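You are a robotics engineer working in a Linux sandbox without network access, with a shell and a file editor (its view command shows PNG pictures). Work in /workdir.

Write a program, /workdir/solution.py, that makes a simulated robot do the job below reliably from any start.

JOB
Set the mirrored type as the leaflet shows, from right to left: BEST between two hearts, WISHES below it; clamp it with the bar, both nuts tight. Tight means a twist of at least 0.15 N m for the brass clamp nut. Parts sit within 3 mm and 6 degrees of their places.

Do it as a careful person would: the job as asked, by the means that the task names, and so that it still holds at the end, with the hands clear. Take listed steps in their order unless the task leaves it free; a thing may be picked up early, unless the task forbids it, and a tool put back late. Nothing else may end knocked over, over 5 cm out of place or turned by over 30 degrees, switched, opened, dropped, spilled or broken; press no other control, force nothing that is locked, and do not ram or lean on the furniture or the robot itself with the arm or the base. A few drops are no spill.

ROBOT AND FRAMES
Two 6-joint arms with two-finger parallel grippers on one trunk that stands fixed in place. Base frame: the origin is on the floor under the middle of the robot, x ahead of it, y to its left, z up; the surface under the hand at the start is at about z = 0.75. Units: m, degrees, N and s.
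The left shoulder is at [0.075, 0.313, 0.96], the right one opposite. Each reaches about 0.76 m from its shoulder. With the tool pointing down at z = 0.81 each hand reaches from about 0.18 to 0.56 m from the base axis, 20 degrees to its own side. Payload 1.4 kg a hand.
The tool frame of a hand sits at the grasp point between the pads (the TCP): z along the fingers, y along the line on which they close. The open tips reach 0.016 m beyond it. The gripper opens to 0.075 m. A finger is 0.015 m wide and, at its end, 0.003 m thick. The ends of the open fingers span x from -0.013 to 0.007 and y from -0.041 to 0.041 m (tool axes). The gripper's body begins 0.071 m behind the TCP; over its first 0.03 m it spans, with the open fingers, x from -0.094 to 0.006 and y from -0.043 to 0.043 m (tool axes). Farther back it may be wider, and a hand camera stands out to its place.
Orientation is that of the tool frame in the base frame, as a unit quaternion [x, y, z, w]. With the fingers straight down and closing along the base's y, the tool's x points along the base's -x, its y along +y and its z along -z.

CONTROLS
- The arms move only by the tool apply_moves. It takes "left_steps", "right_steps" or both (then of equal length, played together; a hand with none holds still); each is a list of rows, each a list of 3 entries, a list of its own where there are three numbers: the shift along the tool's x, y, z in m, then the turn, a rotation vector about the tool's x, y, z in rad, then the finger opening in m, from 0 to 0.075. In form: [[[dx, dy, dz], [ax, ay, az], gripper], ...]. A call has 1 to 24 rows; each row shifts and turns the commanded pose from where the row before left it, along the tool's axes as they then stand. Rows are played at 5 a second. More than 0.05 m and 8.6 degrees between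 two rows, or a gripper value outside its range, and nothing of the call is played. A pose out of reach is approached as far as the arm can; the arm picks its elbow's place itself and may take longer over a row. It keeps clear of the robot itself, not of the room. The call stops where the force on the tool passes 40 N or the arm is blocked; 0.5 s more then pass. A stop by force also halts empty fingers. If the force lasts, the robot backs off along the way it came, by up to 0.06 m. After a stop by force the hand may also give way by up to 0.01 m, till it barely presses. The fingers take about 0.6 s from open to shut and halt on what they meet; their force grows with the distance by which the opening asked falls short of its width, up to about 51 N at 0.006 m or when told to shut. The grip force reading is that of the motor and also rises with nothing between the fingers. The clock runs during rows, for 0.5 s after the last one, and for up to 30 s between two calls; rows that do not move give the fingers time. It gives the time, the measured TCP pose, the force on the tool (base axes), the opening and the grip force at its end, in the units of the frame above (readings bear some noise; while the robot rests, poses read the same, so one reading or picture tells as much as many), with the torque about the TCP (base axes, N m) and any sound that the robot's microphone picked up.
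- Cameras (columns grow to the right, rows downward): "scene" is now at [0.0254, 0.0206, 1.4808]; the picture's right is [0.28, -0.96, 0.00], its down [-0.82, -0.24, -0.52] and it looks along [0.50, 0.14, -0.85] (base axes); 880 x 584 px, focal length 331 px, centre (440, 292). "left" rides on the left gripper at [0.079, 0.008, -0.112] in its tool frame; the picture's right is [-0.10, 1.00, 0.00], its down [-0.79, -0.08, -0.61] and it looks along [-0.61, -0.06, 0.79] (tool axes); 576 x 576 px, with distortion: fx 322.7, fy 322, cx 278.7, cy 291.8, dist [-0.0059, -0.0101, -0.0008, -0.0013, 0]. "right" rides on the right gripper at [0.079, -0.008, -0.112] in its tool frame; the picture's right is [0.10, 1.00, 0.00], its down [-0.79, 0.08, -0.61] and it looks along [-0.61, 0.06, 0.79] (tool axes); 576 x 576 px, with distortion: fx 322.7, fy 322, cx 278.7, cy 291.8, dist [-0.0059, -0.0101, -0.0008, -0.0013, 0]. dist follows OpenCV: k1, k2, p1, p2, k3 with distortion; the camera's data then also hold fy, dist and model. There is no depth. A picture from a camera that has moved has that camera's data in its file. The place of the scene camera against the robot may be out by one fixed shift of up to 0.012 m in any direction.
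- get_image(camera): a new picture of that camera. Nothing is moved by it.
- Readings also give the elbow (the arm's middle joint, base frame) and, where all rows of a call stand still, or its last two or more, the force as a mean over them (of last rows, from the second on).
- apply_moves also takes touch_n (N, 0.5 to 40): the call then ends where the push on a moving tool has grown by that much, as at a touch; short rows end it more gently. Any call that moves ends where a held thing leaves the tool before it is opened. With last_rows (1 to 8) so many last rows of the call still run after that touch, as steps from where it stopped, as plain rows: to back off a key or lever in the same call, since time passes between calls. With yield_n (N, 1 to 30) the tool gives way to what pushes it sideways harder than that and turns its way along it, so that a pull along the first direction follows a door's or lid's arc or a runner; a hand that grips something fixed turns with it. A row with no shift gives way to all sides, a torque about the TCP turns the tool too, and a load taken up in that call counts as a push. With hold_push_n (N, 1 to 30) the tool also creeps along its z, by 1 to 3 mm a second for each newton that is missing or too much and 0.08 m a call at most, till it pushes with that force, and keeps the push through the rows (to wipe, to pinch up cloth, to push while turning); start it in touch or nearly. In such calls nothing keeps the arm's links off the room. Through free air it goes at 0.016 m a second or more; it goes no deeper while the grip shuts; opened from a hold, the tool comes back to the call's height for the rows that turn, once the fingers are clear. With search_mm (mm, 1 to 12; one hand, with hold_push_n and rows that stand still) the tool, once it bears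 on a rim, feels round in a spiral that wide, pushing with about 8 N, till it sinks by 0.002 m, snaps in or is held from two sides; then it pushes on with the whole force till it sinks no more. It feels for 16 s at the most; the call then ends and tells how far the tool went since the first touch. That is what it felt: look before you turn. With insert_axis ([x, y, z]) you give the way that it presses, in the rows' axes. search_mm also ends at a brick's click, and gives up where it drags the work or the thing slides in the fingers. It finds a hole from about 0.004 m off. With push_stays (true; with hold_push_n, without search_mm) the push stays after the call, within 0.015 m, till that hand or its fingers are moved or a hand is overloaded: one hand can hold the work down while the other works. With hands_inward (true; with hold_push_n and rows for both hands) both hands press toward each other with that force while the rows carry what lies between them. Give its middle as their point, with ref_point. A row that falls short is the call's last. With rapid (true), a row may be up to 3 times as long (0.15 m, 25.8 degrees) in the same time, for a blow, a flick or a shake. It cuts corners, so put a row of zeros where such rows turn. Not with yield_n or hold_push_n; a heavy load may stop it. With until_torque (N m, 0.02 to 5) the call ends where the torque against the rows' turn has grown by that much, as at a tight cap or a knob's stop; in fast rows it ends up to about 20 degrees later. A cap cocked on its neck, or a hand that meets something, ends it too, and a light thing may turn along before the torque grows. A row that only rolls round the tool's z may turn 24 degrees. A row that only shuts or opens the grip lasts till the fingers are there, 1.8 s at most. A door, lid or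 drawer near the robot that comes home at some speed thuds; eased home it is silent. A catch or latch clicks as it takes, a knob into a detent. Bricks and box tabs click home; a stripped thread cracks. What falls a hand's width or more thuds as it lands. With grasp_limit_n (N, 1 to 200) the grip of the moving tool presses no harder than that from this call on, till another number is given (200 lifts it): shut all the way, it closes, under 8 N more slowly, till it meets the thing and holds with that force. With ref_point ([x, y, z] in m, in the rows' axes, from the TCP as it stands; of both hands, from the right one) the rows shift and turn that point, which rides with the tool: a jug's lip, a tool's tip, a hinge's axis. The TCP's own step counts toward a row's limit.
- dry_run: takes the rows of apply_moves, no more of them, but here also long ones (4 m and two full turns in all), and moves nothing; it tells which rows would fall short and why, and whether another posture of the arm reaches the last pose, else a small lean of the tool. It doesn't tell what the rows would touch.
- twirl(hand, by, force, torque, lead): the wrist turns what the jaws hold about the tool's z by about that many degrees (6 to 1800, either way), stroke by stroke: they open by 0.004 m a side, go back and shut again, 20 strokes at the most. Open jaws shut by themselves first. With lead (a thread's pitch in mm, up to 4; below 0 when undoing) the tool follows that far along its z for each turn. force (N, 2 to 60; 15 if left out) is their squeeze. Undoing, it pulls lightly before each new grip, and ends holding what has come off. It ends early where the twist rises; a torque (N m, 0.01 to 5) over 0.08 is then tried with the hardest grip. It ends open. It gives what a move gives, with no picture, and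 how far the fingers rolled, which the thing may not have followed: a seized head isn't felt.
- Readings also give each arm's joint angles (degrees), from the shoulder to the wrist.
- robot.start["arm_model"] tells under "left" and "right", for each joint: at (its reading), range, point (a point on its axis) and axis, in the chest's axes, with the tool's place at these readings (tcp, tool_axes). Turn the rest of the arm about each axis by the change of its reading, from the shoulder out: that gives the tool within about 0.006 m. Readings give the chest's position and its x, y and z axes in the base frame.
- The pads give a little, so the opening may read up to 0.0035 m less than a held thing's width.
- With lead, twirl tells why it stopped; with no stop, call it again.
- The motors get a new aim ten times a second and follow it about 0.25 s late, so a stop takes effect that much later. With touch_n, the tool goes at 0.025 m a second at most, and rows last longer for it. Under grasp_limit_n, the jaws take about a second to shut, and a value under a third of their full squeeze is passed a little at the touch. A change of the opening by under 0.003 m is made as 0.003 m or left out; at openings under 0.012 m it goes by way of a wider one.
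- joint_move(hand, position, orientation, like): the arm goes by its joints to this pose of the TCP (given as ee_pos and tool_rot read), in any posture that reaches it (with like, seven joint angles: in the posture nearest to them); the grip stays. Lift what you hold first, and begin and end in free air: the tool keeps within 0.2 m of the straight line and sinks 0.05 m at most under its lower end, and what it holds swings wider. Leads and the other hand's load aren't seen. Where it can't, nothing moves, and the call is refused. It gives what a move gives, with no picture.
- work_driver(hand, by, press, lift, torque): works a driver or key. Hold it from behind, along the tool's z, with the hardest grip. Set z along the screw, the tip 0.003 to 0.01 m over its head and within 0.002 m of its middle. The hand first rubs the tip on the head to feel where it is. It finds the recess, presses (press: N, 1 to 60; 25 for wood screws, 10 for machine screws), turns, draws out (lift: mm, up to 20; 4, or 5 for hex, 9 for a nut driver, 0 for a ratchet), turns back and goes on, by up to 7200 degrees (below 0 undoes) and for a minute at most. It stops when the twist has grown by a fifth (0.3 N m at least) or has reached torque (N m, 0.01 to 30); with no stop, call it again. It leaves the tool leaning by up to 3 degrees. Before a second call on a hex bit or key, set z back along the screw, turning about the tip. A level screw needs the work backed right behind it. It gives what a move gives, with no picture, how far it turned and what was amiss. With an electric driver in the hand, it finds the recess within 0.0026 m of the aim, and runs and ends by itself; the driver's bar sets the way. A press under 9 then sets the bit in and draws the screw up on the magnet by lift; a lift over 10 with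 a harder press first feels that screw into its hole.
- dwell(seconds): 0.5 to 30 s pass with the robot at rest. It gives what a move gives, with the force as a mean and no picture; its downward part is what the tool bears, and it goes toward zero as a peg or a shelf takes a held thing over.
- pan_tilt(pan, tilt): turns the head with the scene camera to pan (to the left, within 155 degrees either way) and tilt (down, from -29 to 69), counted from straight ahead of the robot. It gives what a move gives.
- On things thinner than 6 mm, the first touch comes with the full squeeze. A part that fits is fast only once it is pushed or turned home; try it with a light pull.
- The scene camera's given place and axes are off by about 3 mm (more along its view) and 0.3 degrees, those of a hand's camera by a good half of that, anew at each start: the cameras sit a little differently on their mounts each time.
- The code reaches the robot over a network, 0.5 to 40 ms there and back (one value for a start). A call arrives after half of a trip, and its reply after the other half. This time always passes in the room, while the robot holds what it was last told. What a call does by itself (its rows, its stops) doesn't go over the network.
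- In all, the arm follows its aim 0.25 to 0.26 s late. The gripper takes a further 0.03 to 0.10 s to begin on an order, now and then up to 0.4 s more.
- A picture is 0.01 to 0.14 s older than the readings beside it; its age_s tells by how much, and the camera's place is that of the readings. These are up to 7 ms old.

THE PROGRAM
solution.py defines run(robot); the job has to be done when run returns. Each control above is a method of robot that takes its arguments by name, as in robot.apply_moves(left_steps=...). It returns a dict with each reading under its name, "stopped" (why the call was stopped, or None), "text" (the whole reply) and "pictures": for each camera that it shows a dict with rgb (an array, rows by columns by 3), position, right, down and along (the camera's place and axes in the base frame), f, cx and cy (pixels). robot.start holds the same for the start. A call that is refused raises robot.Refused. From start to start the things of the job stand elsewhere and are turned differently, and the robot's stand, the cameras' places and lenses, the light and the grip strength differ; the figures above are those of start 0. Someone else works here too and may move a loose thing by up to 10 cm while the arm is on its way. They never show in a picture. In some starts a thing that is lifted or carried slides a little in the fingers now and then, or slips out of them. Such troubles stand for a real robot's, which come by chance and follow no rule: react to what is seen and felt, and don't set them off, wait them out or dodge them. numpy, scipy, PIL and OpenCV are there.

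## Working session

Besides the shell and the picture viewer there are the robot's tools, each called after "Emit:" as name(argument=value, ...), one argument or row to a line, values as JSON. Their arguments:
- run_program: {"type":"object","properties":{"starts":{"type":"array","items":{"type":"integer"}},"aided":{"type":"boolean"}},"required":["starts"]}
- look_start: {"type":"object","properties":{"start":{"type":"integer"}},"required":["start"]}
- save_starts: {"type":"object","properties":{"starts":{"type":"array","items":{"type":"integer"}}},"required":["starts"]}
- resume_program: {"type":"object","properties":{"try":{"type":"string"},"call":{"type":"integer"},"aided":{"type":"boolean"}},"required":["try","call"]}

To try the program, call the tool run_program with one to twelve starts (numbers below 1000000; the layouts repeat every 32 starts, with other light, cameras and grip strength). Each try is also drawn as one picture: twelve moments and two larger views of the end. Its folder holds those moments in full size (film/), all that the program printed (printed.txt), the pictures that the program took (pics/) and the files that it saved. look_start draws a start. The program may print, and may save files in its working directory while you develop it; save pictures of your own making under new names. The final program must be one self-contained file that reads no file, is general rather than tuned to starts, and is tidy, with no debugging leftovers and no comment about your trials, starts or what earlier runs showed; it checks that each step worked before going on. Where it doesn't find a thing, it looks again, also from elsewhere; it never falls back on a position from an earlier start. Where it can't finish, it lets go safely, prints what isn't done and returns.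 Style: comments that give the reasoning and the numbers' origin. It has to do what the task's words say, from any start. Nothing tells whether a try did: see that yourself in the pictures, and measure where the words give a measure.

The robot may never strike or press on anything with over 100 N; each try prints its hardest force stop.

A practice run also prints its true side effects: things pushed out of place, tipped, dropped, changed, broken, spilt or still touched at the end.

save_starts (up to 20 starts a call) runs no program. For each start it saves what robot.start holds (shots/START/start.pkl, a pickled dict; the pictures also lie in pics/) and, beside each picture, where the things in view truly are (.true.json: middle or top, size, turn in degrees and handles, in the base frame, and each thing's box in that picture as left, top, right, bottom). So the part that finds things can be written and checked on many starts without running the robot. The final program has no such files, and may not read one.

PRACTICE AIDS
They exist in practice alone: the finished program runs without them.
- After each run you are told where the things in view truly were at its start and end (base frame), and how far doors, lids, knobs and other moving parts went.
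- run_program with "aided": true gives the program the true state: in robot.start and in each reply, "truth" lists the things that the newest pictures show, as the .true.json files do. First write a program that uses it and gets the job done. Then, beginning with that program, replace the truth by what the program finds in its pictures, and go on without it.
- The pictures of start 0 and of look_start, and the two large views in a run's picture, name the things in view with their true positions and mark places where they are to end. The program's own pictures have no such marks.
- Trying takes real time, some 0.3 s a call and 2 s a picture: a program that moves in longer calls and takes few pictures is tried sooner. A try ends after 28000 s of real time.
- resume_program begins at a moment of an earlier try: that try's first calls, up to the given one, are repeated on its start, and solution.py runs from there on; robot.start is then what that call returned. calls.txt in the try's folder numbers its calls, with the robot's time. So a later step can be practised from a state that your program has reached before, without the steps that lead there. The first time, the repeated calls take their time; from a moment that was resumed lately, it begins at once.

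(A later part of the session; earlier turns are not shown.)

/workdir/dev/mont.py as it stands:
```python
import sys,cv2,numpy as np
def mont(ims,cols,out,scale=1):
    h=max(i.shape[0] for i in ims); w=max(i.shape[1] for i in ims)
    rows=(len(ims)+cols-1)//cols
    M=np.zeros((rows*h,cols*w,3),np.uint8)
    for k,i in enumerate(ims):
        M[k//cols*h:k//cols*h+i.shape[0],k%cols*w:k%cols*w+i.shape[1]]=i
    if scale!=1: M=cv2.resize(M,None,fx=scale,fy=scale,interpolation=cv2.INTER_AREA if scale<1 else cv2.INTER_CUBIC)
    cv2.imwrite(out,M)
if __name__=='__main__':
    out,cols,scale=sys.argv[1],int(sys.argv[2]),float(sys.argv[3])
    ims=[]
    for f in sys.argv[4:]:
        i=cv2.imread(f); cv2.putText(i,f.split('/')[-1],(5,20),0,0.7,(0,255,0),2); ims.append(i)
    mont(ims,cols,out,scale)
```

View /tmp/a.png

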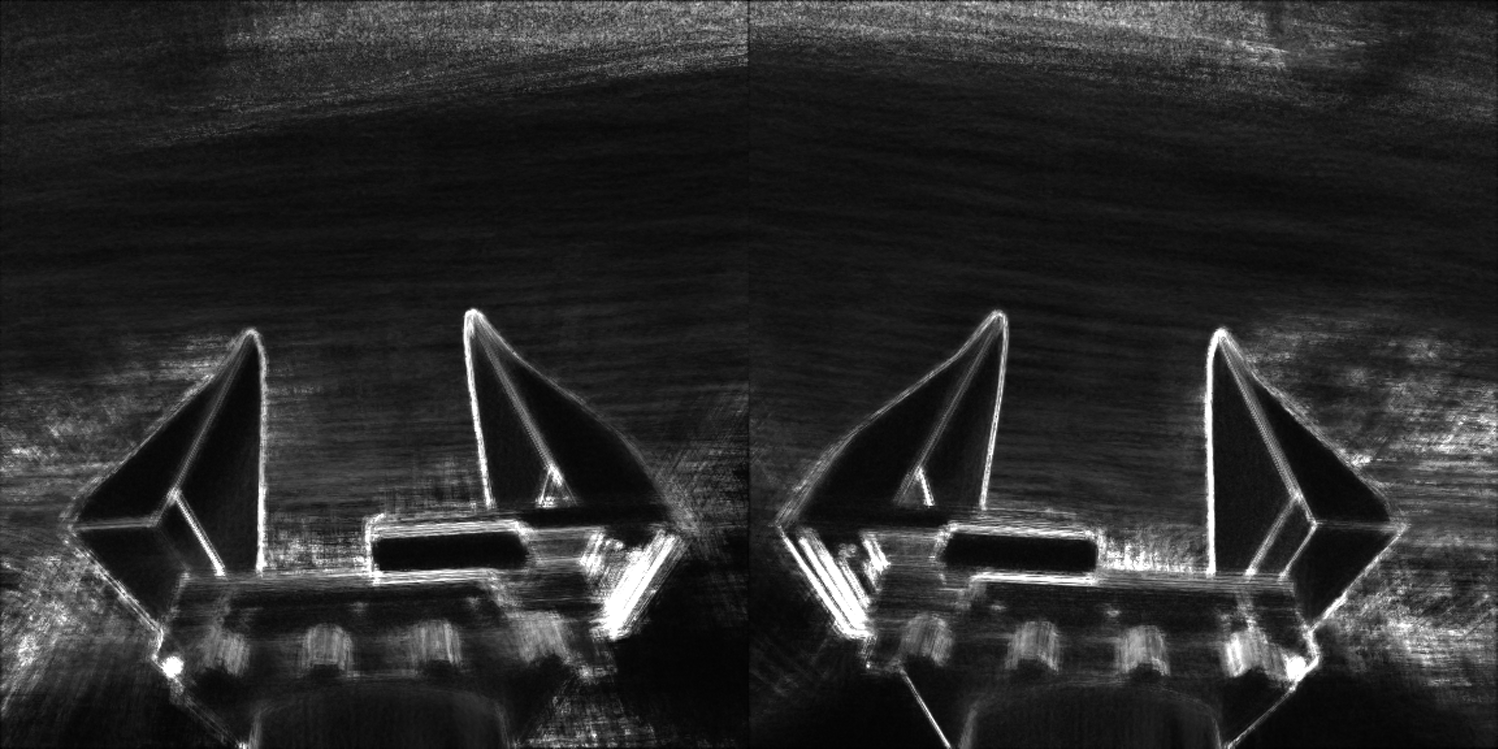

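```bash
mkdir -p /workdir/src && cd /workdir && cat > src/a_geometry.py <<'E'
import itertools

import cv2
import numpy as np
from scipy.spatial.transform import Rotation

MM = 0.001
EX, EY, EZ = np.eye(3)
HANDS = ("left", "right")


# ---------------------------------------------------------------- poses (4 x 4 matrices)

def pose(rot=None, pos=None):
    out = np.eye(4)
    if rot is not None:
        out[:3, :3] = rot
    if pos is not None:
        out[:3, 3] = pos
    return out


def inv(T):
    return pose(T[:3, :3].T, -T[:3, :3].T @ T[:3, 3])


def rotation(vector):
    return cv2.Rodrigues(np.asarray(vector, float))[0]


def rotvec(R):
    return Rotation.from_matrix(R).as_rotvec()


def about(axis, degrees):
    return rotation(np.asarray(axis, float) * np.radians(degrees))


def apply(T, points):
    return np.asarray(points) @ T[:3, :3].T + T[:3, 3]


def shifted(T, by):
    return pose(T[:3, :3], T[:3, 3] + by)


def unit(v):
    return v / (np.linalg.norm(v, axis=-1, keepdims=True) + 1e-12)


def distance(a, b):
    """Between two poses' origins."""
    return float(np.linalg.norm(a[:3, 3] - b[:3, 3]))


def angle(a, b):
    """Between two poses' orientations, in degrees."""
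    return float(np.degrees(np.arccos(np.clip((np.trace(a[:3, :3].T @ b[:3, :3]) - 1) / 2, -1, 1))))


def heading(v):
    return float(np.degrees(np.arctan2(v[1], v[0])))


def wrap(degrees):
    return (degrees + 180.0) % 360.0 - 180.0


def tool_down(yaw, pitch=0.0, roll=0.0):
    """Fingers down and the camera on the robot's side, then turned by yaw about the vertical.
    pitch turns about the closing line (above 0 the camera comes down), roll tips that line."""
    return about(EZ, yaw) @ about(EX, roll) @ about(EY, -pitch) @ np.diag([-1.0, 1.0, -1.0])


# ---------------------------------------------------------------- the arm
# Link lengths and ranges are those of robot.start["arm_model"]. The joints are counted so that
# both arms share one formula: 1 and 6 about +z, 2 to 4 about +y, 5 about +x.

ARM_BASE = {"left": np.array([0.06, 0.3, 0.96]), "right": np.array([0.06, -0.3, 0.96])}
SHOULDER_OUT, UPPER_ARM, FOREARM, WRIST_LINK = 0.02, 0.264, np.array([0.245, 0.06]), 0.074
WRIST_IN_TOOL = np.array([-0.044, 0.0, -0.1663])
JOINT_LOW = np.radians([-145, -88, 2, -88, -88, -118])
JOINT_HIGH = np.radians([145, 118, 175, 88, 88, 118])
JOINT_AXES = np.array([EZ, EY, EY, EY, EX, EZ])
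JOINT_ZERO = np.radians([0, 0, 90, 90, 0, 0])
LINKS = np.array([[0, 0, 0], [SHOULDER_OUT, 0, 0], [0, 0, UPPER_ARM], [FOREARM[0], 0, FOREARM[1]],
                  [0, 0, -WRIST_LINK], [0, 0, 0]])
FLANGE = pose(np.diag([-1.0, 1.0, -1.0]), [WRIST_IN_TOOL[0], 0.0, WRIST_IN_TOOL[2]])


def joint_frames(hand, q):
    T = pose(pos=ARM_BASE[hand])
    frames = []
    for link, axis, turn in zip(LINKS, JOINT_AXES, q - JOINT_ZERO):
        T = T @ pose(rotation(axis * turn), link)
        frames.append(T)
    return frames


def forward(hand, q):
    return joint_frames(hand, q)[-1] @ FLANGE


def inverse(hand, T):
    """Joint angles (elbow up) for tool poses of shape (..., 4, 4), and the room that is left in
    degrees to the nearest joint's end or to the stretched arm; below 0 is out of reach."""
    R = T[..., :3, :3]
    wrist = T[..., :3, 3] + R @ WRIST_IN_TOOL - ARM_BASE[hand]
    q1 = np.arctan2(wrist[..., 1], wrist[..., 0])
    out = np.stack([np.cos(q1), np.sin(q1), 0 * q1], -1)
    side = np.stack([-np.sin(q1), np.cos(q1), 0 * q1], -1)
    z = R[..., 2]
    q5 = np.arcsin(np.clip((z * side).sum(-1), -1, 1))
    slope = np.arctan2(-(z * out).sum(-1), -z[..., 2])
    axis5 = out * np.cos(slope)[..., None] - EZ * np.sin(slope)[..., None]
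    q6 = np.arctan2(-(R[..., 1] * axis5).sum(-1), -(R[..., 0] * axis5).sum(-1))
    r = np.hypot(wrist[..., 0], wrist[..., 1]) + WRIST_LINK * np.sin(slope) - SHOULDER_OUT
    h = wrist[..., 2] + WRIST_LINK * np.cos(slope)
    fore, span = np.hypot(*FOREARM), np.hypot(r, h)
    cosine = (span ** 2 - UPPER_ARM ** 2 - fore ** 2) / (2 * UPPER_ARM * fore)
    bend = np.arccos(np.clip(cosine, -1, 1))
    q2 = np.arctan2(r, h) - np.arctan2(fore * np.sin(bend), UPPER_ARM + fore * np.cos(bend))
    q3 = bend + np.arctan2(FOREARM[1], FOREARM[0])
    q = np.stack([q1, q2, q3, slope + np.pi - q2 - q3, q5, q6], -1)
    room = np.degrees(np.minimum(q - JOINT_LOW, JOINT_HIGH - q).min(-1))
    # A nearly stretched arm is ill-conditioned: 1 mm of spare span counts as 1 degree of room.
    return q, np.minimum(room, (UPPER_ARM + fore - span) / MM)


def read_pose(reply, hand):
    return pose(Rotation.from_quat(reply[hand + "_tool_rot"]).as_matrix(), reply[hand + "_ee_pos"])


def between(a, b, share):
    """The pose that lies this share of the way from a to b."""
    turn = rotvec(a[:3, :3].T @ b[:3, :3])
    return pose(a[:3, :3] @ rotation(turn * share), a[:3, 3] + share * (b[:3, 3] - a[:3, 3]))


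def row(a, b, gap):
    """The row of apply_moves that leads from pose a to pose b."""
    step = inv(a) @ b
    return [step[:3, 3].tolist(), rotvec(step[:3, :3]).tolist(), float(gap)]
E
cat > dev/build.py <<'E'
"""build.py [test.py]: joins src/*.py (and a test file that overrides run) into solution.py"""
import sys,glob
parts=[open(f).read().strip('\n') for f in sorted(glob.glob('/workdir/src/*.py'))]
for f in sys.argv[1:]: parts.append(open(f).read().strip('\n'))
src='\n\n\n'.join(parts)+'\n'
compile(src,'solution.py','exec')
open('/workdir/solution.py','w').write(src)
E
cat > dev/lib.py <<'E'
import glob as _g
for _f in sorted(_g.glob('/workdir/src/*.py')): exec(compile(open(_f).read(),_f,'exec'))
import pickle,json,sys,time,glob,os
from mont import mont
np.set_printoptions(precision=2,suppress=True,linewidth=170)
E
cat > dev/t3.py <<'E'
from lib import *
for s in (0,5):
    d=pickle.load(open(f'/workdir/shots/{s}/start.pkl','rb'))
    for h in HANDS:
        T=read_pose(d,h);q,room=inverse(h,T);print(np.degrees(q),room,d[h+'_joint angles'],np.abs(forward(h,q)-T).max())
rng=np.random.default_rng(0)
for i in range(5):
    q=np.radians([20,40,70,50,0,0])+rng.normal(size=6)*0.4
    print(np.degrees(inverse('left',forward('left',q))[0]-q))
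# insertion reach
for cx,cy in((.455,.04),(.505,.04),(.505,-.01),(.505,-.11),(.505,.09),(.555,-.06)):
    print(cx,cy)
    for rx in(0.022,-0.022):
        out=[]
        for k in range(6):
            p=[cx+rx,cy-0.06+0.024*k,0.795]
            best={}
            for h in HANDS:
                best[h]='  --    '
                c=[(abs(ro)*3+abs(pi),y,pi,ro) for y in(-90,90) for pi in range(-35,36,5) for ro in range(-25,26,5) if inverse(h,pose(tool_down(y,pi,ro),p))[1]>8]
                if c: best[h]='%s%3d/%3d'%((h[0] if (min(c)[1]<0)==(h=='left') else '!',)+min(c)[2:])
            out.append(best['left']+' '+best['right'])
        print('   ',' | '.join(out))
E
cd dev; python3 t3.py
```

```text
[ 40.26   3.89  96.31  78.97   0.8  -40.26] 9.030625777938983 [-40.3, 3.9, 0.0, 96.3, 79.0, 90.7, -40.4] 1.2750217548429532e-16
[-26.06   5.83  89.13  84.23  -0.88  25.84] 3.7719825678980072 [-26.1, 5.9, 0.0, 89.1, 84.3, 90.8, -25.9] 3.3306690738754696e-16
[-28.05  10.33  94.28  75.29   0.31  27.82] 12.706680834605335 [28.0, 10.3, 0.0, 94.4, 75.3, 90.2, 27.8] 2.2898349882893854e-16
[-28.06   4.78 101.34  73.55  -0.86  27.95] 14.451168392690573 [-28.1, 4.8, 0.0, 101.3, 73.6, 90.8, -28.0] 3.3306690738754696e-16
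[-0. -0.  0.  0.  0.  0.]
[ 0. -0.  0. -0.  0. -0.]
[ 0. -0.  0. -0. -0. -0.]
[ 0.  0. -0.  0.  0. -0.]
[-0. -0.  0.  0.  0.  0.]
0.455 0.04
    l 15/  0 r  5/  0 | l 10/  0 r 10/  0 | l  5/  0 r 15/  0 | l  0/  0 r 20/  0 | l  0/  0 r 25/  0 | l  0/  0 r 30/  0
    l  0/  0 r  0/  0 | l  0/  0 r  0/  0 | l  0/  0 r  5/  0 | l  0/  0 r 10/  0 | l  0/  0 r 15/  0 | l  0/  0 r 20/  0
0.505 0.04
    l 30/  0 r 25/  0 | l 25/  0 r 30/  0 | l 20/  0 r 35/  0 | l 15/  0 r 30/ -5 | ! -5/  0 r 35/ -5 | !  0/  0 r 35/-10
    l 15/  0 r  5/  0 | l 10/  0 r 10/  0 | l  5/  0 r 20/  0 | l  0/  0 r 25/  0 | l  0/  0 r 30/  0 | l  0/  0 r 35/  0
0.505 -0.01
    l 35/  5 !-10/  0 | l 35/  0 !-20/  0 | l 30/  0 r 25/  0 | l 25/  0 r 30/  0 | l 20/  0 r 35/  0 | l 15/  0 r 30/ -5
    l 25/  0 r  0/  0 | l 20/  0 r  0/  0 | l 15/  0 r  5/  0 | l 10/  0 r 10/  0 | l  5/  0 r 15/  0 | l  0/  0 r 25/  0
0.505 -0.11
    l 35/ 25 !  0/  0 | l 35/ 20 !  0/  0 | l 35/ 15 !  0/  0 | l 35/ 10 !  0/  0 | l 35/  5 ! -5/  0 | l 30/  5 r 15/  0
    l 35/ 15 !  0/  0 | l 35/ 10 !  0/  0 | l 35/  5 !  0/  0 | l 35/  0 r  0/  0 | l 30/  0 r  0/  0 | l 25/  0 r  0/  0
0.505 0.09
    l 20/  0 r 35/  0 | l 15/  0 r 30/ -5 | ! -5/  0 r 35/ -5 | !  0/  0 r 35/-10 | l  0/  0 r 35/-15 | l  0/  0 r 35/-20
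    l  5/  0 r 20/  0 | l  0/  0 r 25/  0 | l  0/  0 r 30/  0 | l  0/  0 r 35/  0 | l  0/  0 r 35/ -5 | l  0/  0 r 35/-10
0.555 -0.06
      --     !-15/  0 | l 30/ 25 !  0/  5 | l 30/ 20 ! -5/  5 | l 35/ 15 !-10/  5 | l 35/ 10 !-35/  0 | l 30/ 10 r 30/-10
    l 35/ 15 !  0/  0 | l 35/ 10 !  0/  0 | l 35/  5 ! -5/  0 | l 30/  5 !-20/  0 | l 35/  0 r 25/  0 | l 30/  0 r 30/  0
```

```bash
cd /workdir && cat > dev/x_collect.py <<'E'
import pickle
def run(robot):
    r=robot.start
    cmd={h:read_pose(r,h) for h in HANDS}
    C=np.array([[t['centre'][0]-0.096,t['centre'][1],0.765] for t in r['truth'] if t['name']=='clamp bar'][0])
    log=[]
    def go(h,T,g=0.075,tag=''):
        n=int(max(1,np.ceil(distance(cmd[h],T)/0.04),np.ceil(angle(cmd[h],T)/8)))
        P=[between(cmd[h],T,k/n) for k in range(n+1)]
        if inverse(h,np.array(P))[1].min()<1: print('skip'); return None
        rw=[row(a,b,g) for a,b in zip(P,P[1:])]
        for i in range(0,len(rw),24): r=robot.apply_moves(**{h+'_steps':rw[i:i+24]})
        cmd[h]=T
        M=read_pose(r,h)
        print(h,tag,len(rw),'err',np.round((M[:3,3]-T[:3,3])*1000,1),np.round(np.degrees(inverse(h,M)[0]-inverse(h,T)[0]),2),r['stopped'],r[h+'_ft_force'],[k for k in r if 'reach' in k])
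        return r
    def pic(h,r,tag):
        p=robot.get_image(camera=h)['pictures'][h]
        log.append(dict(hand=h,pic=p,reply={k:v for k,v in r.items() if k not in('pictures','truth')},cmd=cmd[h].copy(),tag=tag))
    rng=np.random.default_rng(1)
    park={h:pose(tool_down(0),[0.27,s*0.42,0.95]) for h,s in zip(HANDS,(1,-1))}
    for h in HANDS: go(h,park[h])
    log.append(dict(hand='scene',pic=robot.get_image(camera='scene')['pictures']['scene']))
    for h,s in zip(HANDS,(1,-1)):
        n=0
        while n<22:
            R=tool_down(-s*rng.uniform(-30,120),rng.uniform(-15,35),rng.uniform(-15,15))
            cam_dir=R@unit(np.array([-0.079+0.03,0,0.112]))
            aim=C+[0,rng.uniform(-0.06,0.06),0]
            d=rng.uniform(0.16,0.30)
            T=pose(R,aim-cam_dir*d-R@[0.079,0,-0.112])
            if inverse(h,T)[1]<8 or T[2,3]<0.83 or apply(T,[0.079,0,-0.112])[2]<0.87: continue
            r=go(h,T)
            if r is None: continue
            pic(h,r,'free'); n+=1
        T0=pose(tool_down(-s*90,20),C+[-0.02,s*0.03,0.055])
        r=go(h,T0); pic(h,r,'base')
        for ax in (EX,EY,EZ):
            for sg in (1,-1):
                go(h,shifted(T0,ax*sg*0.02)); r=go(h,T0,tag='back'); pic(h,r,'back')
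        for ax in (EX,EY):
            for k in (1,2,3,4,5,4,3,2,1,0):
                r=go(h,shifted(T0,ax*k*0.001),tag='step%d'%k); pic(h,r,'step')
        for g in (0.06,0.045,0.03,0.02,0.0):
            r=go(h,T0,g); r=go(h,T0,g); pic(h,r,'gap')
        go(h,shifted(T0,[-0.05,0,0.05]));go(h,park[h])
    pickle.dump(dict(C=C,log=log),open('log.pkl','wb'))
E
python3 dev/build.py dev/x_collect.py
```

```text
(no output)
```

Emit:
run_program(
  starts=[0,3,12],
  aided=true,
)

```text
start 0: the program ran to its end; ended at 164 s after 245 calls; force stops 0; side effects: none; picture: runs/005_start0/film.png
truly, at the start (base frame, m): heart type block middle [0.367, 0.367, 0.76], turned 137.0 degrees; letter b type block middle [0.557, -0.202, 0.774], turned 0.0 degrees; letter e type block middle [0.519, 0.284, 0.774], turned 43.0 degrees; letter s type block middle [0.357, -0.13, 0.765], turned -133.0 degrees; letter t type block middle [0.448, 0.399, 0.76], turned -176.0 degrees; heart type block middle [0.254, -0.139, 0.765], turned -60.0 degrees; letter w type block middle [0.567, 0.391, 0.76], turned 109.0 degrees; letter i type block middle [0.439, -0.214, 0.774], turned -100.0 degrees; letter s type block middle [0.394, -0.264, 0.774], turned 16.0 degrees; letter h type block middle [0.451, -0.287, 0.774], turned 69.0 degrees; letter e type block middle [0.549, 0.22, 0.774], turned -90.0 degrees; letter s type block middle [0.364, 0.301, 0.76], turned -14.0 degrees; clamp bar middle [0.551, 0.04, 0.771], turned -90.0 degrees; brass clamp nut middle [0.499, -0.152, 0.764], turned 17.0 degrees; brass clamp nut middle [0.424, -0.169, 0.764], turned -164.0 degrees; letter a type block middle [0.489, 0.33, 0.774], turned -90.0 degrees
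truly, at the end (base frame, m): heart type block middle [0.367, 0.367, 0.76], turned 137.0 degrees; letter b type block middle [0.557, -0.202, 0.774], turned 0.0 degrees; letter e type block middle [0.519, 0.284, 0.774], turned 43.0 degrees; letter s type block middle [0.357, -0.13, 0.765], turned -133.0 degrees; letter t type block middle [0.448, 0.399, 0.76], turned -176.0 degrees; heart type block middle [0.254, -0.139, 0.765], turned -60.0 degrees; letter w type block middle [0.567, 0.391, 0.76], turned 109.0 degrees; letter i type block middle [0.439, -0.214, 0.774], turned -100.0 degrees; letter s type block middle [0.394, -0.264, 0.774], turned 16.0 degrees; letter h type block middle [0.451, -0.287, 0.774], turned 69.0 degrees; letter e type block middle [0.549, 0.22, 0.774], turned -90.0 degrees; letter s type block middle [0.364, 0.301, 0.76], turned -14.0 degrees; clamp bar middle [0.551, 0.04, 0.771], turned -90.0 degrees; brass clamp nut middle [0.499, -0.152, 0.764], turned 17.0 degrees; brass clamp nut middle [0.424, -0.169, 0.764], turned -164.0 degrees; letter a type block middle [0.489, 0.33, 0.774], turned -90.0 degrees
1, 0.3, 0.1] []
right step3 1 err [-1.2 -0.3 -2.2] [-0.07  0.02  0.49 -0.37  0.38  0.05] None [1.5, 1.8, -0.8] []
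right step2 1 err [-1.  -0.  -2.5] [-0.05  0.24  0.14 -0.13  0.36  0.05] None [1.7, 1.4, -1.0] []
right step1 1 err [-0.9 -0.7 -1.6] [-0.12  0.1   0.2  -0.02  0.38  0.12] None [2.1, 1.1, -1.2] []
right step0 1 err [-1.3 -0.3 -1.6] [-0.05  0.08  0.22 -0.03  0.36  0.13] None [2.7, 0.8, -0.9] []
right step1 1 err [-0.9 -0.8 -1.4] [-0.13 -0.04  0.41 -0.19  0.39  0.2 ] None [-1.0, -0.1, -0.7] []
right step2 1 err [-1.2 -1.4 -1.2] [-0.17 -0.21  0.68 -0.3   0.4   0.15] None [0.3, 0.3, 0.2] []
right step3 1 err [-0.3 -0.   0.5] [-0.11 -0.19  0.25 -0.13  0.42  0.22] None [-1.6, -1.0, -0.9] []
right step4 1 err [-0.2 -1.   0.6] [-0.21 -0.32  0.47 -0.18  0.45  0.32] None [-1.4, -0.4, -0.3] []
right step5 1 err [ 0.5 -0.6  1.9] [-0.24 -0.56  0.65 -0.46  0.48  0.3 ] None [-1.0, -1.5, 0.3] []
right step4 1 err [0.6 0.4 1.9] [-0.15 -0.4   0.34 -0.35  0.46  0.21] None [-1.4, -0.9, 0.6] []
right step3 1 err [0.9 0.7 1.4] [-0.15 -0.26  0.22 -0.38  0.46  0.12] None [0.7, 1.2, 0.9] []
right step2 1 err [0.5 0.9 1.1] [-0.1  -0.17  0.1  -0.26  0.42  0.01] None [0.5, 0.3, 0.0] []
right step1 1 err [-0.3  0.6 -0. ] [-0.06 -0.06  0.14 -0.18  0.39  0.  ] None [1.2, 1.9, 0.3] []
right step0 1 err [-0.7  1.2 -0.5] [ 0.03  0.1  -0.04 -0.06  0.36 -0.07] None [0.8, 1.6, -0.4] []
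right  1 err [-1.5  0.5 -2.4] [ 0.03  0.09  0.41 -0.41  0.34 -0.22] None [0.7, 1.0, -0.9] []
right  1 err [-1.5  0.5 -2.4] [ 0.03  0.09  0.41 -0.41  0.34 -0.22] None [1.3, 1.6, -0.6] []
right  1 err [-1.7  0.7 -2.3] [ 0.07  0.08  0.4  -0.38  0.33 -0.17] None [0.3, 0.3, -0.9] []
right  1 err [-1.7  0.7 -2.3] [ 0.07  0.08  0.4  -0.38  0.33 -0.17] None [0.2, -0.5, -0.3] []
right  1 err [-1.7  0.7 -2.3] [ 0.07  0.08  0.4  -0.38  0.33 -0.17] None [0.4, 0.1, -0.3] []
right  1 err [-1.7  0.7 -2.3] [ 0.07  0.08  0.4  -0.38  0.33 -0.17] None [-0.6, 0.1, -0.1] []
right  1 err [-1.8  0.8 -2.2] [ 0.08  0.07  0.4  -0.38  0.32 -0.19] None [0.8, 0.6, -0.3] []
right  1 err [-1.8  0.8 -2.2] [ 0.08  0.07  0.4  -0.38  0.32 -0.19] None [1.2, 1.8, 1.0] []
right  1 err [-1.7  0.7 -2.2] [ 0.07  0.08  0.39 -0.37  0.33 -0.17] None [1.1, -0.2, 0.4] []
right  1 err [-1.6  0.8 -2.2] [ 0.07  0.11  0.33 -0.34  0.33 -0.17] None [0.0, -0.8, -0.2] []
right  2 err [2.8 2.2 1.8] [-0.23  0.29 -0.81  0.12  0.59  0.35] None [0.0, 0.3, -1.4] []
right  12 err [-0.8  2.1 -0.5] [-0.05 -0.43  0.51 -0.19  0.56 -0.18] None [-1.6, 0.8, -1.5] []

start 3: the program ran to its end; ended at 176 s after 245 calls; force stops 0; side effects: none; picture: runs/005_start3/film.png
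truly, at the start (base frame, m): heart type block middle [0.479, 0.275, 0.774], turned -90.0 degrees; letter b type block middle [0.449, -0.174, 0.774], turned -165.0 degrees; letter e type block middle [0.591, 0.349, 0.774], turned -79.0 degrees; letter s type block middle [0.506, -0.249, 0.774], turned -98.0 degrees; letter t type block middle [0.67, 0.082, 0.76], turned -80.0 degrees; heart type block middle [0.358, -0.132, 0.765], turned 86.0 degrees; letter i type block middle [0.519, -0.203, 0.774], turned 33.0 degrees; letter s type block middle [0.518, -0.302, 0.77], turned -28.0 degrees; letter h type block middle [0.572, -0.309, 0.769], turned -136.0 degrees; letter e type block middle [0.451, 0.32, 0.774], turned 33.0 degrees; letter s type block middle [0.441, 0.368, 0.774], turned -176.0 degrees; clamp bar middle [0.601, 0.04, 0.771], turned -90.0 degrees; brass clamp nut middle [0.351, -0.213, 0.755], turned -132.0 degrees; brass clamp nut middle [0.46, -0.221, 0.764], turned 24.0 degrees; letter n type block middle [0.479, 0.22, 0.774], turned -90.0 degrees; steel type chase middle [0.505, 0.04, 0.775], turned -90.0 degrees
truly, at the end (base frame, m): heart type block middle [0.479, 0.275, 0.774], turned -90.0 degrees; letter b type block middle [0.449, -0.174, 0.774], turned -165.0 degrees; letter e type block middle [0.591, 0.349, 0.774], turned -79.0 degrees; letter s type block middle [0.506, -0.249, 0.774], turned -98.0 degrees; letter t type block middle [0.67, 0.082, 0.76], turned -80.0 degrees; heart type block middle [0.358, -0.132, 0.765], turned 86.0 degrees; letter w type block middle [0.611, 0.272, 0.774], turned 130.0 degrees; letter i type block middle [0.519, -0.203, 0.774], turned 33.0 degrees; letter s type block middle [0.518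, -0.302, 0.77], turned -28.0 degrees; letter h type block middle [0.572, -0.309, 0.769], turned -136.0 degrees; letter e type block middle [0.451, 0.32, 0.774], turned 33.0 degrees; letter s type block middle [0.441, 0.368, 0.774], turned -176.0 degrees; clamp bar middle [0.601, 0.04, 0.771], turned -90.0 degrees; brass clamp nut middle [0.351, -0.213, 0.755], turned -132.0 degrees; brass clamp nut middle [0.46, -0.221, 0.764], turned 24.0 degrees; letter a type block middle [0.539, 0.33, 0.774], turned -90.0 degrees
.8, -0.2] []
right step3 1 err [-0.7  1.2 -0.2] [ 0.11  0.04 -0.02 -0.04  0.12 -0.04] None [1.0, 1.3, 0.4] []
right step2 1 err [-0.3  0.8 -0.7] [ 0.05  0.29 -0.41  0.23  0.12  0.03] None [3.0, 1.1, 1.1] []
right step1 1 err [-0.6  0.7 -2.6] [ 0.04  0.65 -0.68  0.42  0.21  0.24] None [1.8, 1.0, -0.1] []
right step0 1 err [-0.9 -0.  -3.7] [ 0.01  0.81 -0.76  0.56  0.17  0.15] None [1.9, 1.5, -0.5] []
right step1 1 err [-1.  -1.  -3.8] [-0.08  0.58 -0.29  0.34  0.19  0.23] None [1.9, -0.1, -0.5] []
right step2 1 err [-1.6 -1.2 -3.9] [-0.06  0.34  0.19  0.1   0.18  0.21] None [1.1, 0.5, -0.1] []
right step3 1 err [-0.5 -0.  -0.3] [-0.04  0.08 -0.09  0.19  0.26  0.29] None [6.5, 3.4, -0.5] []
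right step4 1 err [-1.5 -0.3 -0.8] [-0.   -0.13  0.41 -0.02  0.24  0.18] None [-5.6, -2.9, -0.5] []
right step5 1 err [ 0.5 -0.4  1.6] [-0.16 -0.13 -0.1   0.19  0.32  0.28] None [-7.0, -5.1, -1.2] []
right step4 1 err [0.4 0.6 1.9] [-0.03 -0.18 -0.05  0.05  0.22  0.31] None [4.6, 3.4, 0.5] []
right step3 1 err [-1.1 -0.3 -1.9] [-0.02  0.23 -0.04  0.19  0.23  0.22] None [1.2, 1.3, -0.2] []
right step2 1 err [-1.1  0.7 -2. ] [ 0.07  0.46 -0.46  0.35  0.19  0.04] None [0.8, 1.2, 0.1] []
right step1 1 err [-1.9  0.6 -3.1] [ 0.08  0.44 -0.17  0.22  0.28  0.04] None [1.1, 2.5, 1.2] []
right step0 1 err [-1.9  0.8 -3.6] [ 0.11  0.87 -0.9   0.74  0.24  0.05] None [1.5, 2.1, 0.0] []
right  1 err [-1.9  0.8 -3.3] [ 0.11  0.86 -0.95  0.8   0.24  0.05] None [1.7, -0.2, -0.2] []
right  1 err [-1.9  0.8 -3.3] [ 0.11  0.86 -0.95  0.8   0.24  0.05] None [1.1, 1.5, -1.3] []
right  1 err [-1.9  0.8 -3.3] [ 0.11  0.86 -0.95  0.8   0.24  0.05] None [1.3, 0.0, -0.6] []
right  1 err [-1.9  0.8 -3.2] [ 0.11  0.86 -0.97  0.82  0.24  0.05] None [-0.5, 0.5, -0.5] []
right  1 err [-1.7  0.7 -3.2] [ 0.09  0.9  -1.05  0.87  0.25  0.07] None [0.6, 0.0, 0.2] []
right  1 err [-1.7  0.7 -3.2] [ 0.09  0.9  -1.05  0.87  0.25  0.07] None [0.0, 0.4, -0.1] []
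right  1 err [-1.8  0.9 -3.2] [ 0.12  0.91 -1.07  0.87  0.24  0.04] None [-0.2, -0.9, 0.3] []
right  1 err [-1.7  0.9 -3.2] [ 0.11  0.94 -1.13  0.9   0.24  0.05] None [-0.1, -0.2, -1.1] []
right  1 err [-1.7  0.6 -3.1] [ 0.12  0.66 -0.61  0.52  0.13 -0.05] None [2.2, 1.1, 0.0] []
right  1 err [-1.8  0.6 -3.3] [ 0.12  0.64 -0.52  0.45  0.13 -0.05] None [2.1, 1.5, 0.7] []
right  2 err [ 0.7  3.2 -0.9] [ 0.2   0.58 -0.79  0.09  0.15  0.17] None [5.3, 3.9, 0.6] []
right  12 err [-0.5  1.7 -0.1] [ 0.27 -0.38  0.39 -0.17 -0.06 -0.5 ] None [-1.7, 0.8, -0.8] []

start 12: the program ran to its end; ended at 170 s after 245 calls; force stops 0; side effects: none; picture: runs/005_start12/film.png
truly, at the start (base frame, m): heart type block middle [0.429, 0.275, 0.774], turned -90.0 degrees; letter b type block middle [0.549, -0.147, 0.774], turned 0.0 degrees; letter e type block middle [0.549, 0.33, 0.774], turned -90.0 degrees; letter s type block middle [0.298, -0.135, 0.765], turned -134.0 degrees; letter t type block middle [0.558, 0.288, 0.774], turned 0.0 degrees; heart type block middle [0.511, -0.269, 0.774], turned 10.0 degrees; letter w type block middle [0.36, 0.312, 0.76], turned 109.0 degrees; letter i type block middle [0.426, -0.217, 0.774], turned -154.0 degrees; letter s type block middle [0.505, -0.175, 0.774], turned -66.0 degrees; letter h type block middle [0.391, -0.152, 0.774], turned -178.0 degrees; letter e type block middle [0.549, 0.22, 0.774], turned -90.0 degrees; letter s type block middle [0.505, 0.391, 0.76], turned 79.0 degrees; clamp bar middle [0.551, 0.04, 0.771], turned -90.0 degrees; brass clamp nut middle [0.427, -0.28, 0.764], turned 166.0 degrees; brass clamp nut middle [0.436, -0.156, 0.764], turned -75.0 degrees; letter n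 type block middle [0.429, 0.22, 0.774], turned -90.0 degrees
truly, at the end (base frame, m): heart type block middle [0.429, 0.275, 0.774], turned -90.0 degrees; letter b type block middle [0.549, -0.147, 0.774], turned 0.0 degrees; letter e type block middle [0.549, 0.33, 0.774], turned -90.0 degrees; letter s type block middle [0.298, -0.135, 0.765], turned -134.0 degrees; letter t type block middle [0.558, 0.288, 0.774], turned 0.0 degrees; heart type block middle [0.511, -0.269, 0.774], turned 10.0 degrees; letter w type block middle [0.36, 0.312, 0.76], turned 109.0 degrees; letter i type block middle [0.426, -0.217, 0.774], turned -154.0 degrees; letter s type block middle [0.505, -0.175, 0.774], turned -66.0 degrees; letter h type block middle [0.391, -0.152, 0.774], turned -178.0 degrees; letter e type block middle [0.549, 0.22, 0.774], turned -90.0 degrees; letter s type block middle [0.505, 0.391, 0.76], turned 79.0 degrees; clamp bar middle [0.551, 0.04, 0.771], turned -90.0 degrees; brass clamp nut middle [0.427, -0.28, 0.764], turned 166.0 degrees; brass clamp nut middle [0.436, -0.156, 0.764], turned -75.0 degrees; letter a type block middle [0.489, 0.33, 0.774], turned -90.0 degrees
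-0.2] []
right step3 1 err [-0.4  1.4  0.7] [ 0.1  -0.17  0.18 -0.29  0.15 -0.15] None [2.5, 1.9, 0.1] []
right step2 1 err [-0.2  0.5 -0.9] [ 0.01  0.1   0.04 -0.16  0.12 -0.11] None [-1.8, -1.7, -0.3] []
right step1 1 err [ 1.  -1.4 -1.7] [-0.26  0.23 -0.03 -0.06  0.17  0.09] None [-1.0, 1.2, -0.9] []
right step0 1 err [-0.3 -0.1 -2.4] [-0.03  0.22  0.17 -0.28  0.12 -0.05] None [2.1, 2.2, -0.5] []
right step1 1 err [-0.7 -0.3 -2.5] [-0.02  0.11  0.38 -0.39  0.12 -0.06] None [0.6, -0.7, 0.2] []
right step2 1 err [-0.7 -1.2 -2.5] [-0.1   0.1   0.4  -0.23  0.15  0.2 ] None [-1.5, -1.7, -0.5] []
right step3 1 err [-0.6 -2.2 -2.3] [-0.25 -0.15  0.81 -0.49  0.3   0.24] None [-0.8, -0.6, -0.4] []
right step4 1 err [ 0.1 -1.5 -0.8] [-0.2  -0.27  0.7  -0.49  0.22  0.33] None [-1.1, -1.1, 0.4] []
right step5 1 err [ 0.7 -0.8  0.9] [-0.24 -0.39  0.56 -0.46  0.36  0.24] None [-3.0, -2.6, -0.4] []
right step4 1 err [0.8 0.1 1.2] [-0.12 -0.27  0.25 -0.32  0.2   0.05] None [1.1, -0.5, -0.3] []
right step3 1 err [0.3 0.5 0.4] [-0.07 -0.12  0.16 -0.24  0.31  0.18] None [0.6, -0.2, 0.3] []
right step2 1 err [0.6 1.1 0.4] [-0.04  0.03 -0.11 -0.15  0.29 -0.02] None [0.4, -0.3, 0.6] []
right step1 1 err [ 0.2 -0.1 -0.8] [-0.08 -0.04  0.28 -0.38  0.16 -0.12] None [4.7, 3.8, -0.9] []
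right step0 1 err [-0.8  1.  -1.9] [ 0.11  0.35 -0.2   0.01  0.09 -0.26] None [1.1, 2.0, -1.2] []
right  1 err [-1.4  0.2 -2.9] [ 0.09  0.31  0.1  -0.1   0.08 -0.13] None [1.8, 1.2, -0.9] []
right  1 err [-1.4  0.2 -2.9] [ 0.09  0.31  0.1  -0.1   0.08 -0.13] None [1.6, 1.2, -0.2] []
right  1 err [-1.6  0.3 -2.9] [ 0.1   0.16  0.38 -0.38  0.09 -0.25] None [0.6, 0.5, 0.6] []
right  1 err [-1.6  0.3 -2.9] [ 0.1   0.16  0.38 -0.38  0.09 -0.25] None [0.4, 0.8, -0.6] []
right  1 err [-1.5  0.3 -2.9] [ 0.15  0.29  0.12 -0.14 -0.07 -0.26] None [0.3, 0.1, -0.3] []
right  1 err [-1.5  0.3 -2.9] [ 0.09  0.18  0.35 -0.36  0.09 -0.24] None [-0.3, -0.1, 0.5] []
right  1 err [-1.5  0.3 -2.9] [ 0.14  0.28  0.14 -0.14 -0.05 -0.18] None [0.6, -0.6, 0.1] []
right  1 err [-1.5  0.3 -2.8] [ 0.14  0.28  0.13 -0.12 -0.05 -0.18] None [0.8, 0.4, -0.9] []
right  1 err [-1.5  0.3 -2.8] [ 0.14  0.28  0.13 -0.12 -0.05 -0.18] None [1.2, 1.1, -0.8] []
right  1 err [-1.5  0.3 -2.8] [ 0.14  0.28  0.13 -0.12 -0.05 -0.18] None [0.5, 0.4, -0.4] []
right  2 err [ 1.   1.9 -0.6] [ 0.08  0.03  0.15 -0.66  0.06  0.18] None [4.9, 3.8, -0.1] []
right  12 err [ 0.4  1.4 -2. ] [ 0.15 -0.24  0.65 -0.67  0.25 -0.15] None [-1.2, 1.3, -0.7] []
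```

```bash
cd /workdir; ls runs; ls runs/*_start3; df -h /workdir | tail -1; sed -n 1,70p runs/*_start3/printed.txt | cut -c1-150
```

```text
002_start1
004_start0
005_start0
005_start12
005_start3
calls.txt
film
film.png
log.pkl
pics
printed.txt
solution.py
/dev/vda        252G  2.0G   80G   3% /
left  7 err [-2.9 -1.8 -0.8] [-0.23 -0.46  0.73 -0.    0.25  0.23] None [-3.2, -2.9, -1.2] []
right  2 err [-0.5 -0.3  0.4] [ 0.07  0.03 -0.08  0.16 -0.3  -0.18] None [-0.7, -1.0, -0.2] []
left  11 err [-2.9  1.8  2.2] [ 0.03 -1.64  2.68 -1.09  0.11  0.46] None [-6.4, 3.0, -0.8] []
left  4 err [-0.6  2.  -3.4] [ 0.22  0.31  0.2  -0.02 -0.05 -0.12] None [1.4, 0.0, -0.2] []
left  4 err [-2.5 -0.3  2.2] [-0.14 -0.61  0.58  0.04 -0.13  0.19] None [-3.2, 3.3, -2.0] []
left  8 err [ 1.3 -0.5  3.6] [ 0.1  -0.85  0.66 -0.78 -0.2  -0.19] None [5.1, -4.1, -0.1] []
left  3 err [-0.5 -1.8 -1. ] [-0.22  0.53 -0.79  0.62 -0.02 -0.46] None [-1.6, 2.0, 0.4] []
left  12 err [-0.6 -0.2 -2.1] [-0.08  0.21  0.14 -0.12  0.07  0.1 ] None [-5.5, 2.3, -1.9] []
left  10 err [-0.4 -0.5  0. ] [-0.11  0.42 -0.83  0.59  0.08 -0.1 ] None [-7.6, 3.6, -1.5] []
left  10 err [ 0.1  2.1 -2.4] [ 0.23  0.25  0.07 -0.03  0.12  0.5 ] None [1.7, -0.9, -0.3] []
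left  6 err [-1.3  1.3  0.8] [ 0.   -0.76  1.13 -0.59  0.05 -0.17] None [-3.1, 2.7, -0.9] []
left  9 err [-0.9 -0.3 -2.4] [-0.03  0.17  0.25 -0.29 -0.11  0.26] None [0.2, -0.4, -0.7] []
left  14 err [0.8 1.5 1. ] [ 0.28 -0.21  0.19 -0.09 -0.32 -0.28] None [-4.1, 2.7, -1.3] []
left  7 err [ 0.  -0.9 -1.4] [-0.21  0.36 -0.23  0.05  0.41  0.46] None [3.1, -1.1, 0.4] []
left  3 err [ 0.4 -0.2 -1.2] [ 0.04  0.42 -0.42  0.37 -0.12 -0.09] None [3.9, -3.0, -1.9] []
left  7 err [-0.9  2.2  1.8] [ 0.36 -0.7   0.76 -0.15 -0.52  0.1 ] None [-4.7, 3.4, -2.5] []
left  10 err [-0.7  0.8 -3.5] [ 0.16  0.11  0.59 -0.7  -0.41 -0.33] None [2.6, -1.6, 0.4] []
left  4 err [-0.7  0.5  1.1] [-0.03 -0.64  0.78 -0.52  0.19  0.23] None [-4.7, 3.5, -1.5] []
left  3 err [-4.3  1.6  0.9] [-0.08 -0.75  1.17  0.1   0.06 -0.45] None [-8.0, 2.1, 0.4] []
left  7 err [ 1.3  1.  -2.6] [ 0.24  0.45 -0.09 -0.2  -0.01  0.41] None [-0.8, 0.3, -1.0] []
left  7 err [-2.2  0.1  1.1] [ 0.05 -0.76  1.19 -0.48 -0.44 -0.15] None [-3.5, 0.3, -0.1] []
left  14 err [ 0.4 -0.7 -2.6] [-0.02  0.43 -0.08 -0.28 -0.09  0.34] None [1.4, -0.8, 0.4] []
left  11 err [-0.9  0.1  0.9] [ 0.07 -0.71  1.11 -0.71 -0.38 -0.18] None [-7.5, 4.8, -1.2] []
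left  3 err [0.9 0.9 0.8] [ 0.13 -0.34  0.49 -0.4   0.1   0.25] None [3.1, -2.5, 0.2] []
left  8 err [ 0.4  0.3 -1. ] [ 0.04 -0.04  0.31 -0.47  0.06  0.23] None [2.0, -1.7, -0.3] []
left  1 err [-0.3  0.7  1.3] [ 0.05 -0.44  0.53 -0.3   0.05  0.31] None [-7.2, 2.3, 0.5] []
left back 1 err [ 1.5  2.3 -4.7] [ 0.35  0.81 -0.41  0.01 -0.08 -0.08] None [4.4, -2.7, -0.6] []
left  1 err [ 1.6  0.6 -2.5] [ 0.25  0.54 -0.35 -0.07 -0.28 -0.16] None [3.9, -2.2, -0.1] []
left back 1 err [0.  0.2 1.5] [ 0.08 -0.48  0.57 -0.45 -0.14  0.16] None [-6.8, 2.4, -0.6] []
left  1 err [-0.3  0.3 -4.2] [ 0.02  0.69 -0.28  0.    0.04  0.33] None [4.9, -2.3, -1.0] []
left back 1 err [2.4 0.7 3.2] [ 0.24 -0.37 -0.03 -0.15 -0.13 -0.15] None [-2.8, 0.6, 0.5] []
left  1 err [0.3 1.  0.7] [ 0.19 -0.32  0.45 -0.29 -0.24 -0.15] None [-2.9, 1.2, 0.1] []
left back 1 err [-1.7 -0.2 -4.5] [-0.12  0.55  0.01 -0.06  0.07  0.29] None [5.7, -2.1, -0.2] []
left  1 err [-1.5  0.5 -5.3] [-0.04  0.52  0.24 -0.24  0.07  0.28] None [-3.7, 1.3, -0.1] []
left back 1 err [ 2.  -0.7  5.2] [-0.   -0.54 -0.19  0.01  0.14  0.27] None [-0.2, 0.1, 1.7] []
left  1 err [ 0.1 -0.3  1.5] [-0.04 -0.23  0.09 -0.04  0.06  0.15] None [0.1, 0.0, 0.8] []
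left back 1 err [-3.9  0.7 -8.1] [-0.14  0.49  0.95 -0.66  0.03  0.18] None [-3.4, 1.8, -0.6] []
left step1 1 err [-3.2  1.5 -6.4] [-0.04  0.28  0.94 -0.58  0.09  0.17] None [-0.2, -0.4, -0.7] []
left step2 1 err [-1.6  0.3 -3.5] [-0.08  0.17  0.48 -0.39  0.1   0.28] None [-2.0, 0.6, -0.9] []
left step3 1 err [-0.7 -0.3 -0.9] [-0.11 -0.01  0.22 -0.22  0.15  0.34] None [-0.9, 0.9, -0.4] []
left step4 1 err [-0.8 -0.5  0.8] [-0.11 -0.36  0.49 -0.36  0.09  0.39] None [-2.8, 0.2, 0.0] []
left step5 1 err [-1.8 -0.6  0.8] [-0.17 -0.59  0.91 -0.58  0.1   0.45] None [-1.8, 0.9, -0.4] []
left step4 1 err [-0.8 -0.6  0.9] [-0.12 -0.36  0.46 -0.34  0.09  0.4 ] None [-0.6, 0.9, 0.2] []
left step3 1 err [ 0.1 -0.6  0.7] [-0.09 -0.02 -0.13  0.06  0.1   0.17] None [0.1, -0.1, -0.1] []
left step2 1 err [ 0.2  0.  -0.6] [-0.03  0.15 -0.14  0.01  0.14  0.26] None [4.5, -3.6, 0.2] []
left step1 1 err [-1.4  0.7 -2.8] [-0.03  0.14  0.38 -0.22  0.1   0.14] None [1.9, -0.3, -0.2] []
left step0 1 err [-0.4  0.7 -2.9] [ 0.02  0.38 -0.03 -0.03  0.09  0.08] None [1.7, -1.1, 1.2] []
left step1 1 err [-0.8  0.6 -2.8] [ 0.04  0.33  0.04 -0.04 -0.02  0.16] None [0.8, -0.9, -1.0] []
left step2 1 err [-1.5  0.4 -3.8] [-0.08  0.33  0.26 -0.22  0.14  0.25] None [3.0, -1.5, -0.1] []
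left step3 1 err [-1.5  0.5 -3. ] [-0.06  0.26  0.2  -0.08  0.14  0.24] None [2.4, -1.2, 0.1] []
left step4 1 err [-1.6 -0.5 -3.2] [-0.18  0.35  0.08 -0.09  0.15  0.36] None [0.7, -1.3, -0.6] []
left step5 1 err [-0.7 -0.2 -3.5] [-0.1   0.55 -0.21  0.03  0.14  0.27] None [1.7, -1.1, 0.1] []
left step4 1 err [-0.8  0.5 -3.5] [-0.03  0.46 -0.04 -0.02  0.13  0.2 ] None [1.2, -0.8, -0.8] []
left step3 1 err [-1.   0.8 -3.7] [-0.01  0.39  0.12 -0.09  0.11  0.01] None [-1.1, 0.0, 0.0] []
left step2 1 err [-1.1  1.5 -3.5] [ 0.06  0.28  0.27 -0.11  0.1  -0.06] None [-0.3, 0.0, 0.3] []
left step1 1 err [-0.4  1.6 -2.2] [ 0.12  0.23  0.07  0.05  0.06 -0.1 ] None [-1.2, 0.4, -0.7] []
left step0 1 err [-0.9  1.6 -2.1] [ 0.1   0.1   0.27 -0.04  0.06 -0.07] None [-0.9, 0.4, -0.3] []
left  1 err [-0.7  1.8 -2.2] [ 0.15  0.02  0.47 -0.26  0.02 -0.02] None [-1.0, 1.3, -0.1] []
left  1 err [-0.7  1.8 -2.2] [ 0.15  0.02  0.47 -0.26  0.02 -0.02] None [-0.2, 0.5, -0.7] []
left  1 err [-0.2  1.1 -0.1] [ 0.09  0.06 -0.11  0.28  0.03 -0.05] None [-0.7, 0.2, 0.4] []
left  1 err [ 0.1  1.4 -0.2] [ 0.14  0.11 -0.17  0.28  0.04  0.07] None [-2.8, 0.8, 0.2] []
left  1 err [ 0.   1.2 -0.1] [ 0.11  0.1  -0.18  0.31  0.03 -0.07] None [-1.2, -0.3, 0.0] []
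left  1 err [ 0.   1.2 -0.1] [ 0.11  0.1  -0.18  0.31  0.03 -0.07] None [-0.9, -0.2, 0.0] []
left  1 err [ 0.1  1.1 -0. ] [ 0.11  0.13 -0.25  0.36  0.03 -0.07] None [-1.3, 0.0, -0.6] []
left  1 err [ 0.1  1.1 -0. ] [ 0.11  0.13 -0.25  0.36  0.03 -0.07] None [-0.9, 0.4, 0.3] []
left  1 err [ 0.1  1.1 -0. ] [ 0.11  0.13 -0.25  0.36  0.03 -0.07] None [-1.0, 1.1, -0.4] []
left  1 err [ 0.1  1.1 -0. ] [ 0.11  0.13 -0.25  0.36  0.03 -0.07] None [-1.8, 0.8, 0.2] []
left  2 err [ 0.7 -1.5 -0.2] [-0.   -0.3   0.62 -0.97 -0.32 -0.03] None [3.3, 0.1, -0.9] []
left  12 err [-1.3  1.  -2.9] [ 0.34 -0.27  0.91 -0.84 -0.1  -0.46] None [-1.6, -1.0, -1.1] []
right  13 err [ 0.9 -0.3  1.2] [-0.1   0.13 -0.5   0.34  0.13  0.28] None [-7.7, -5.1, -0.7] []
```

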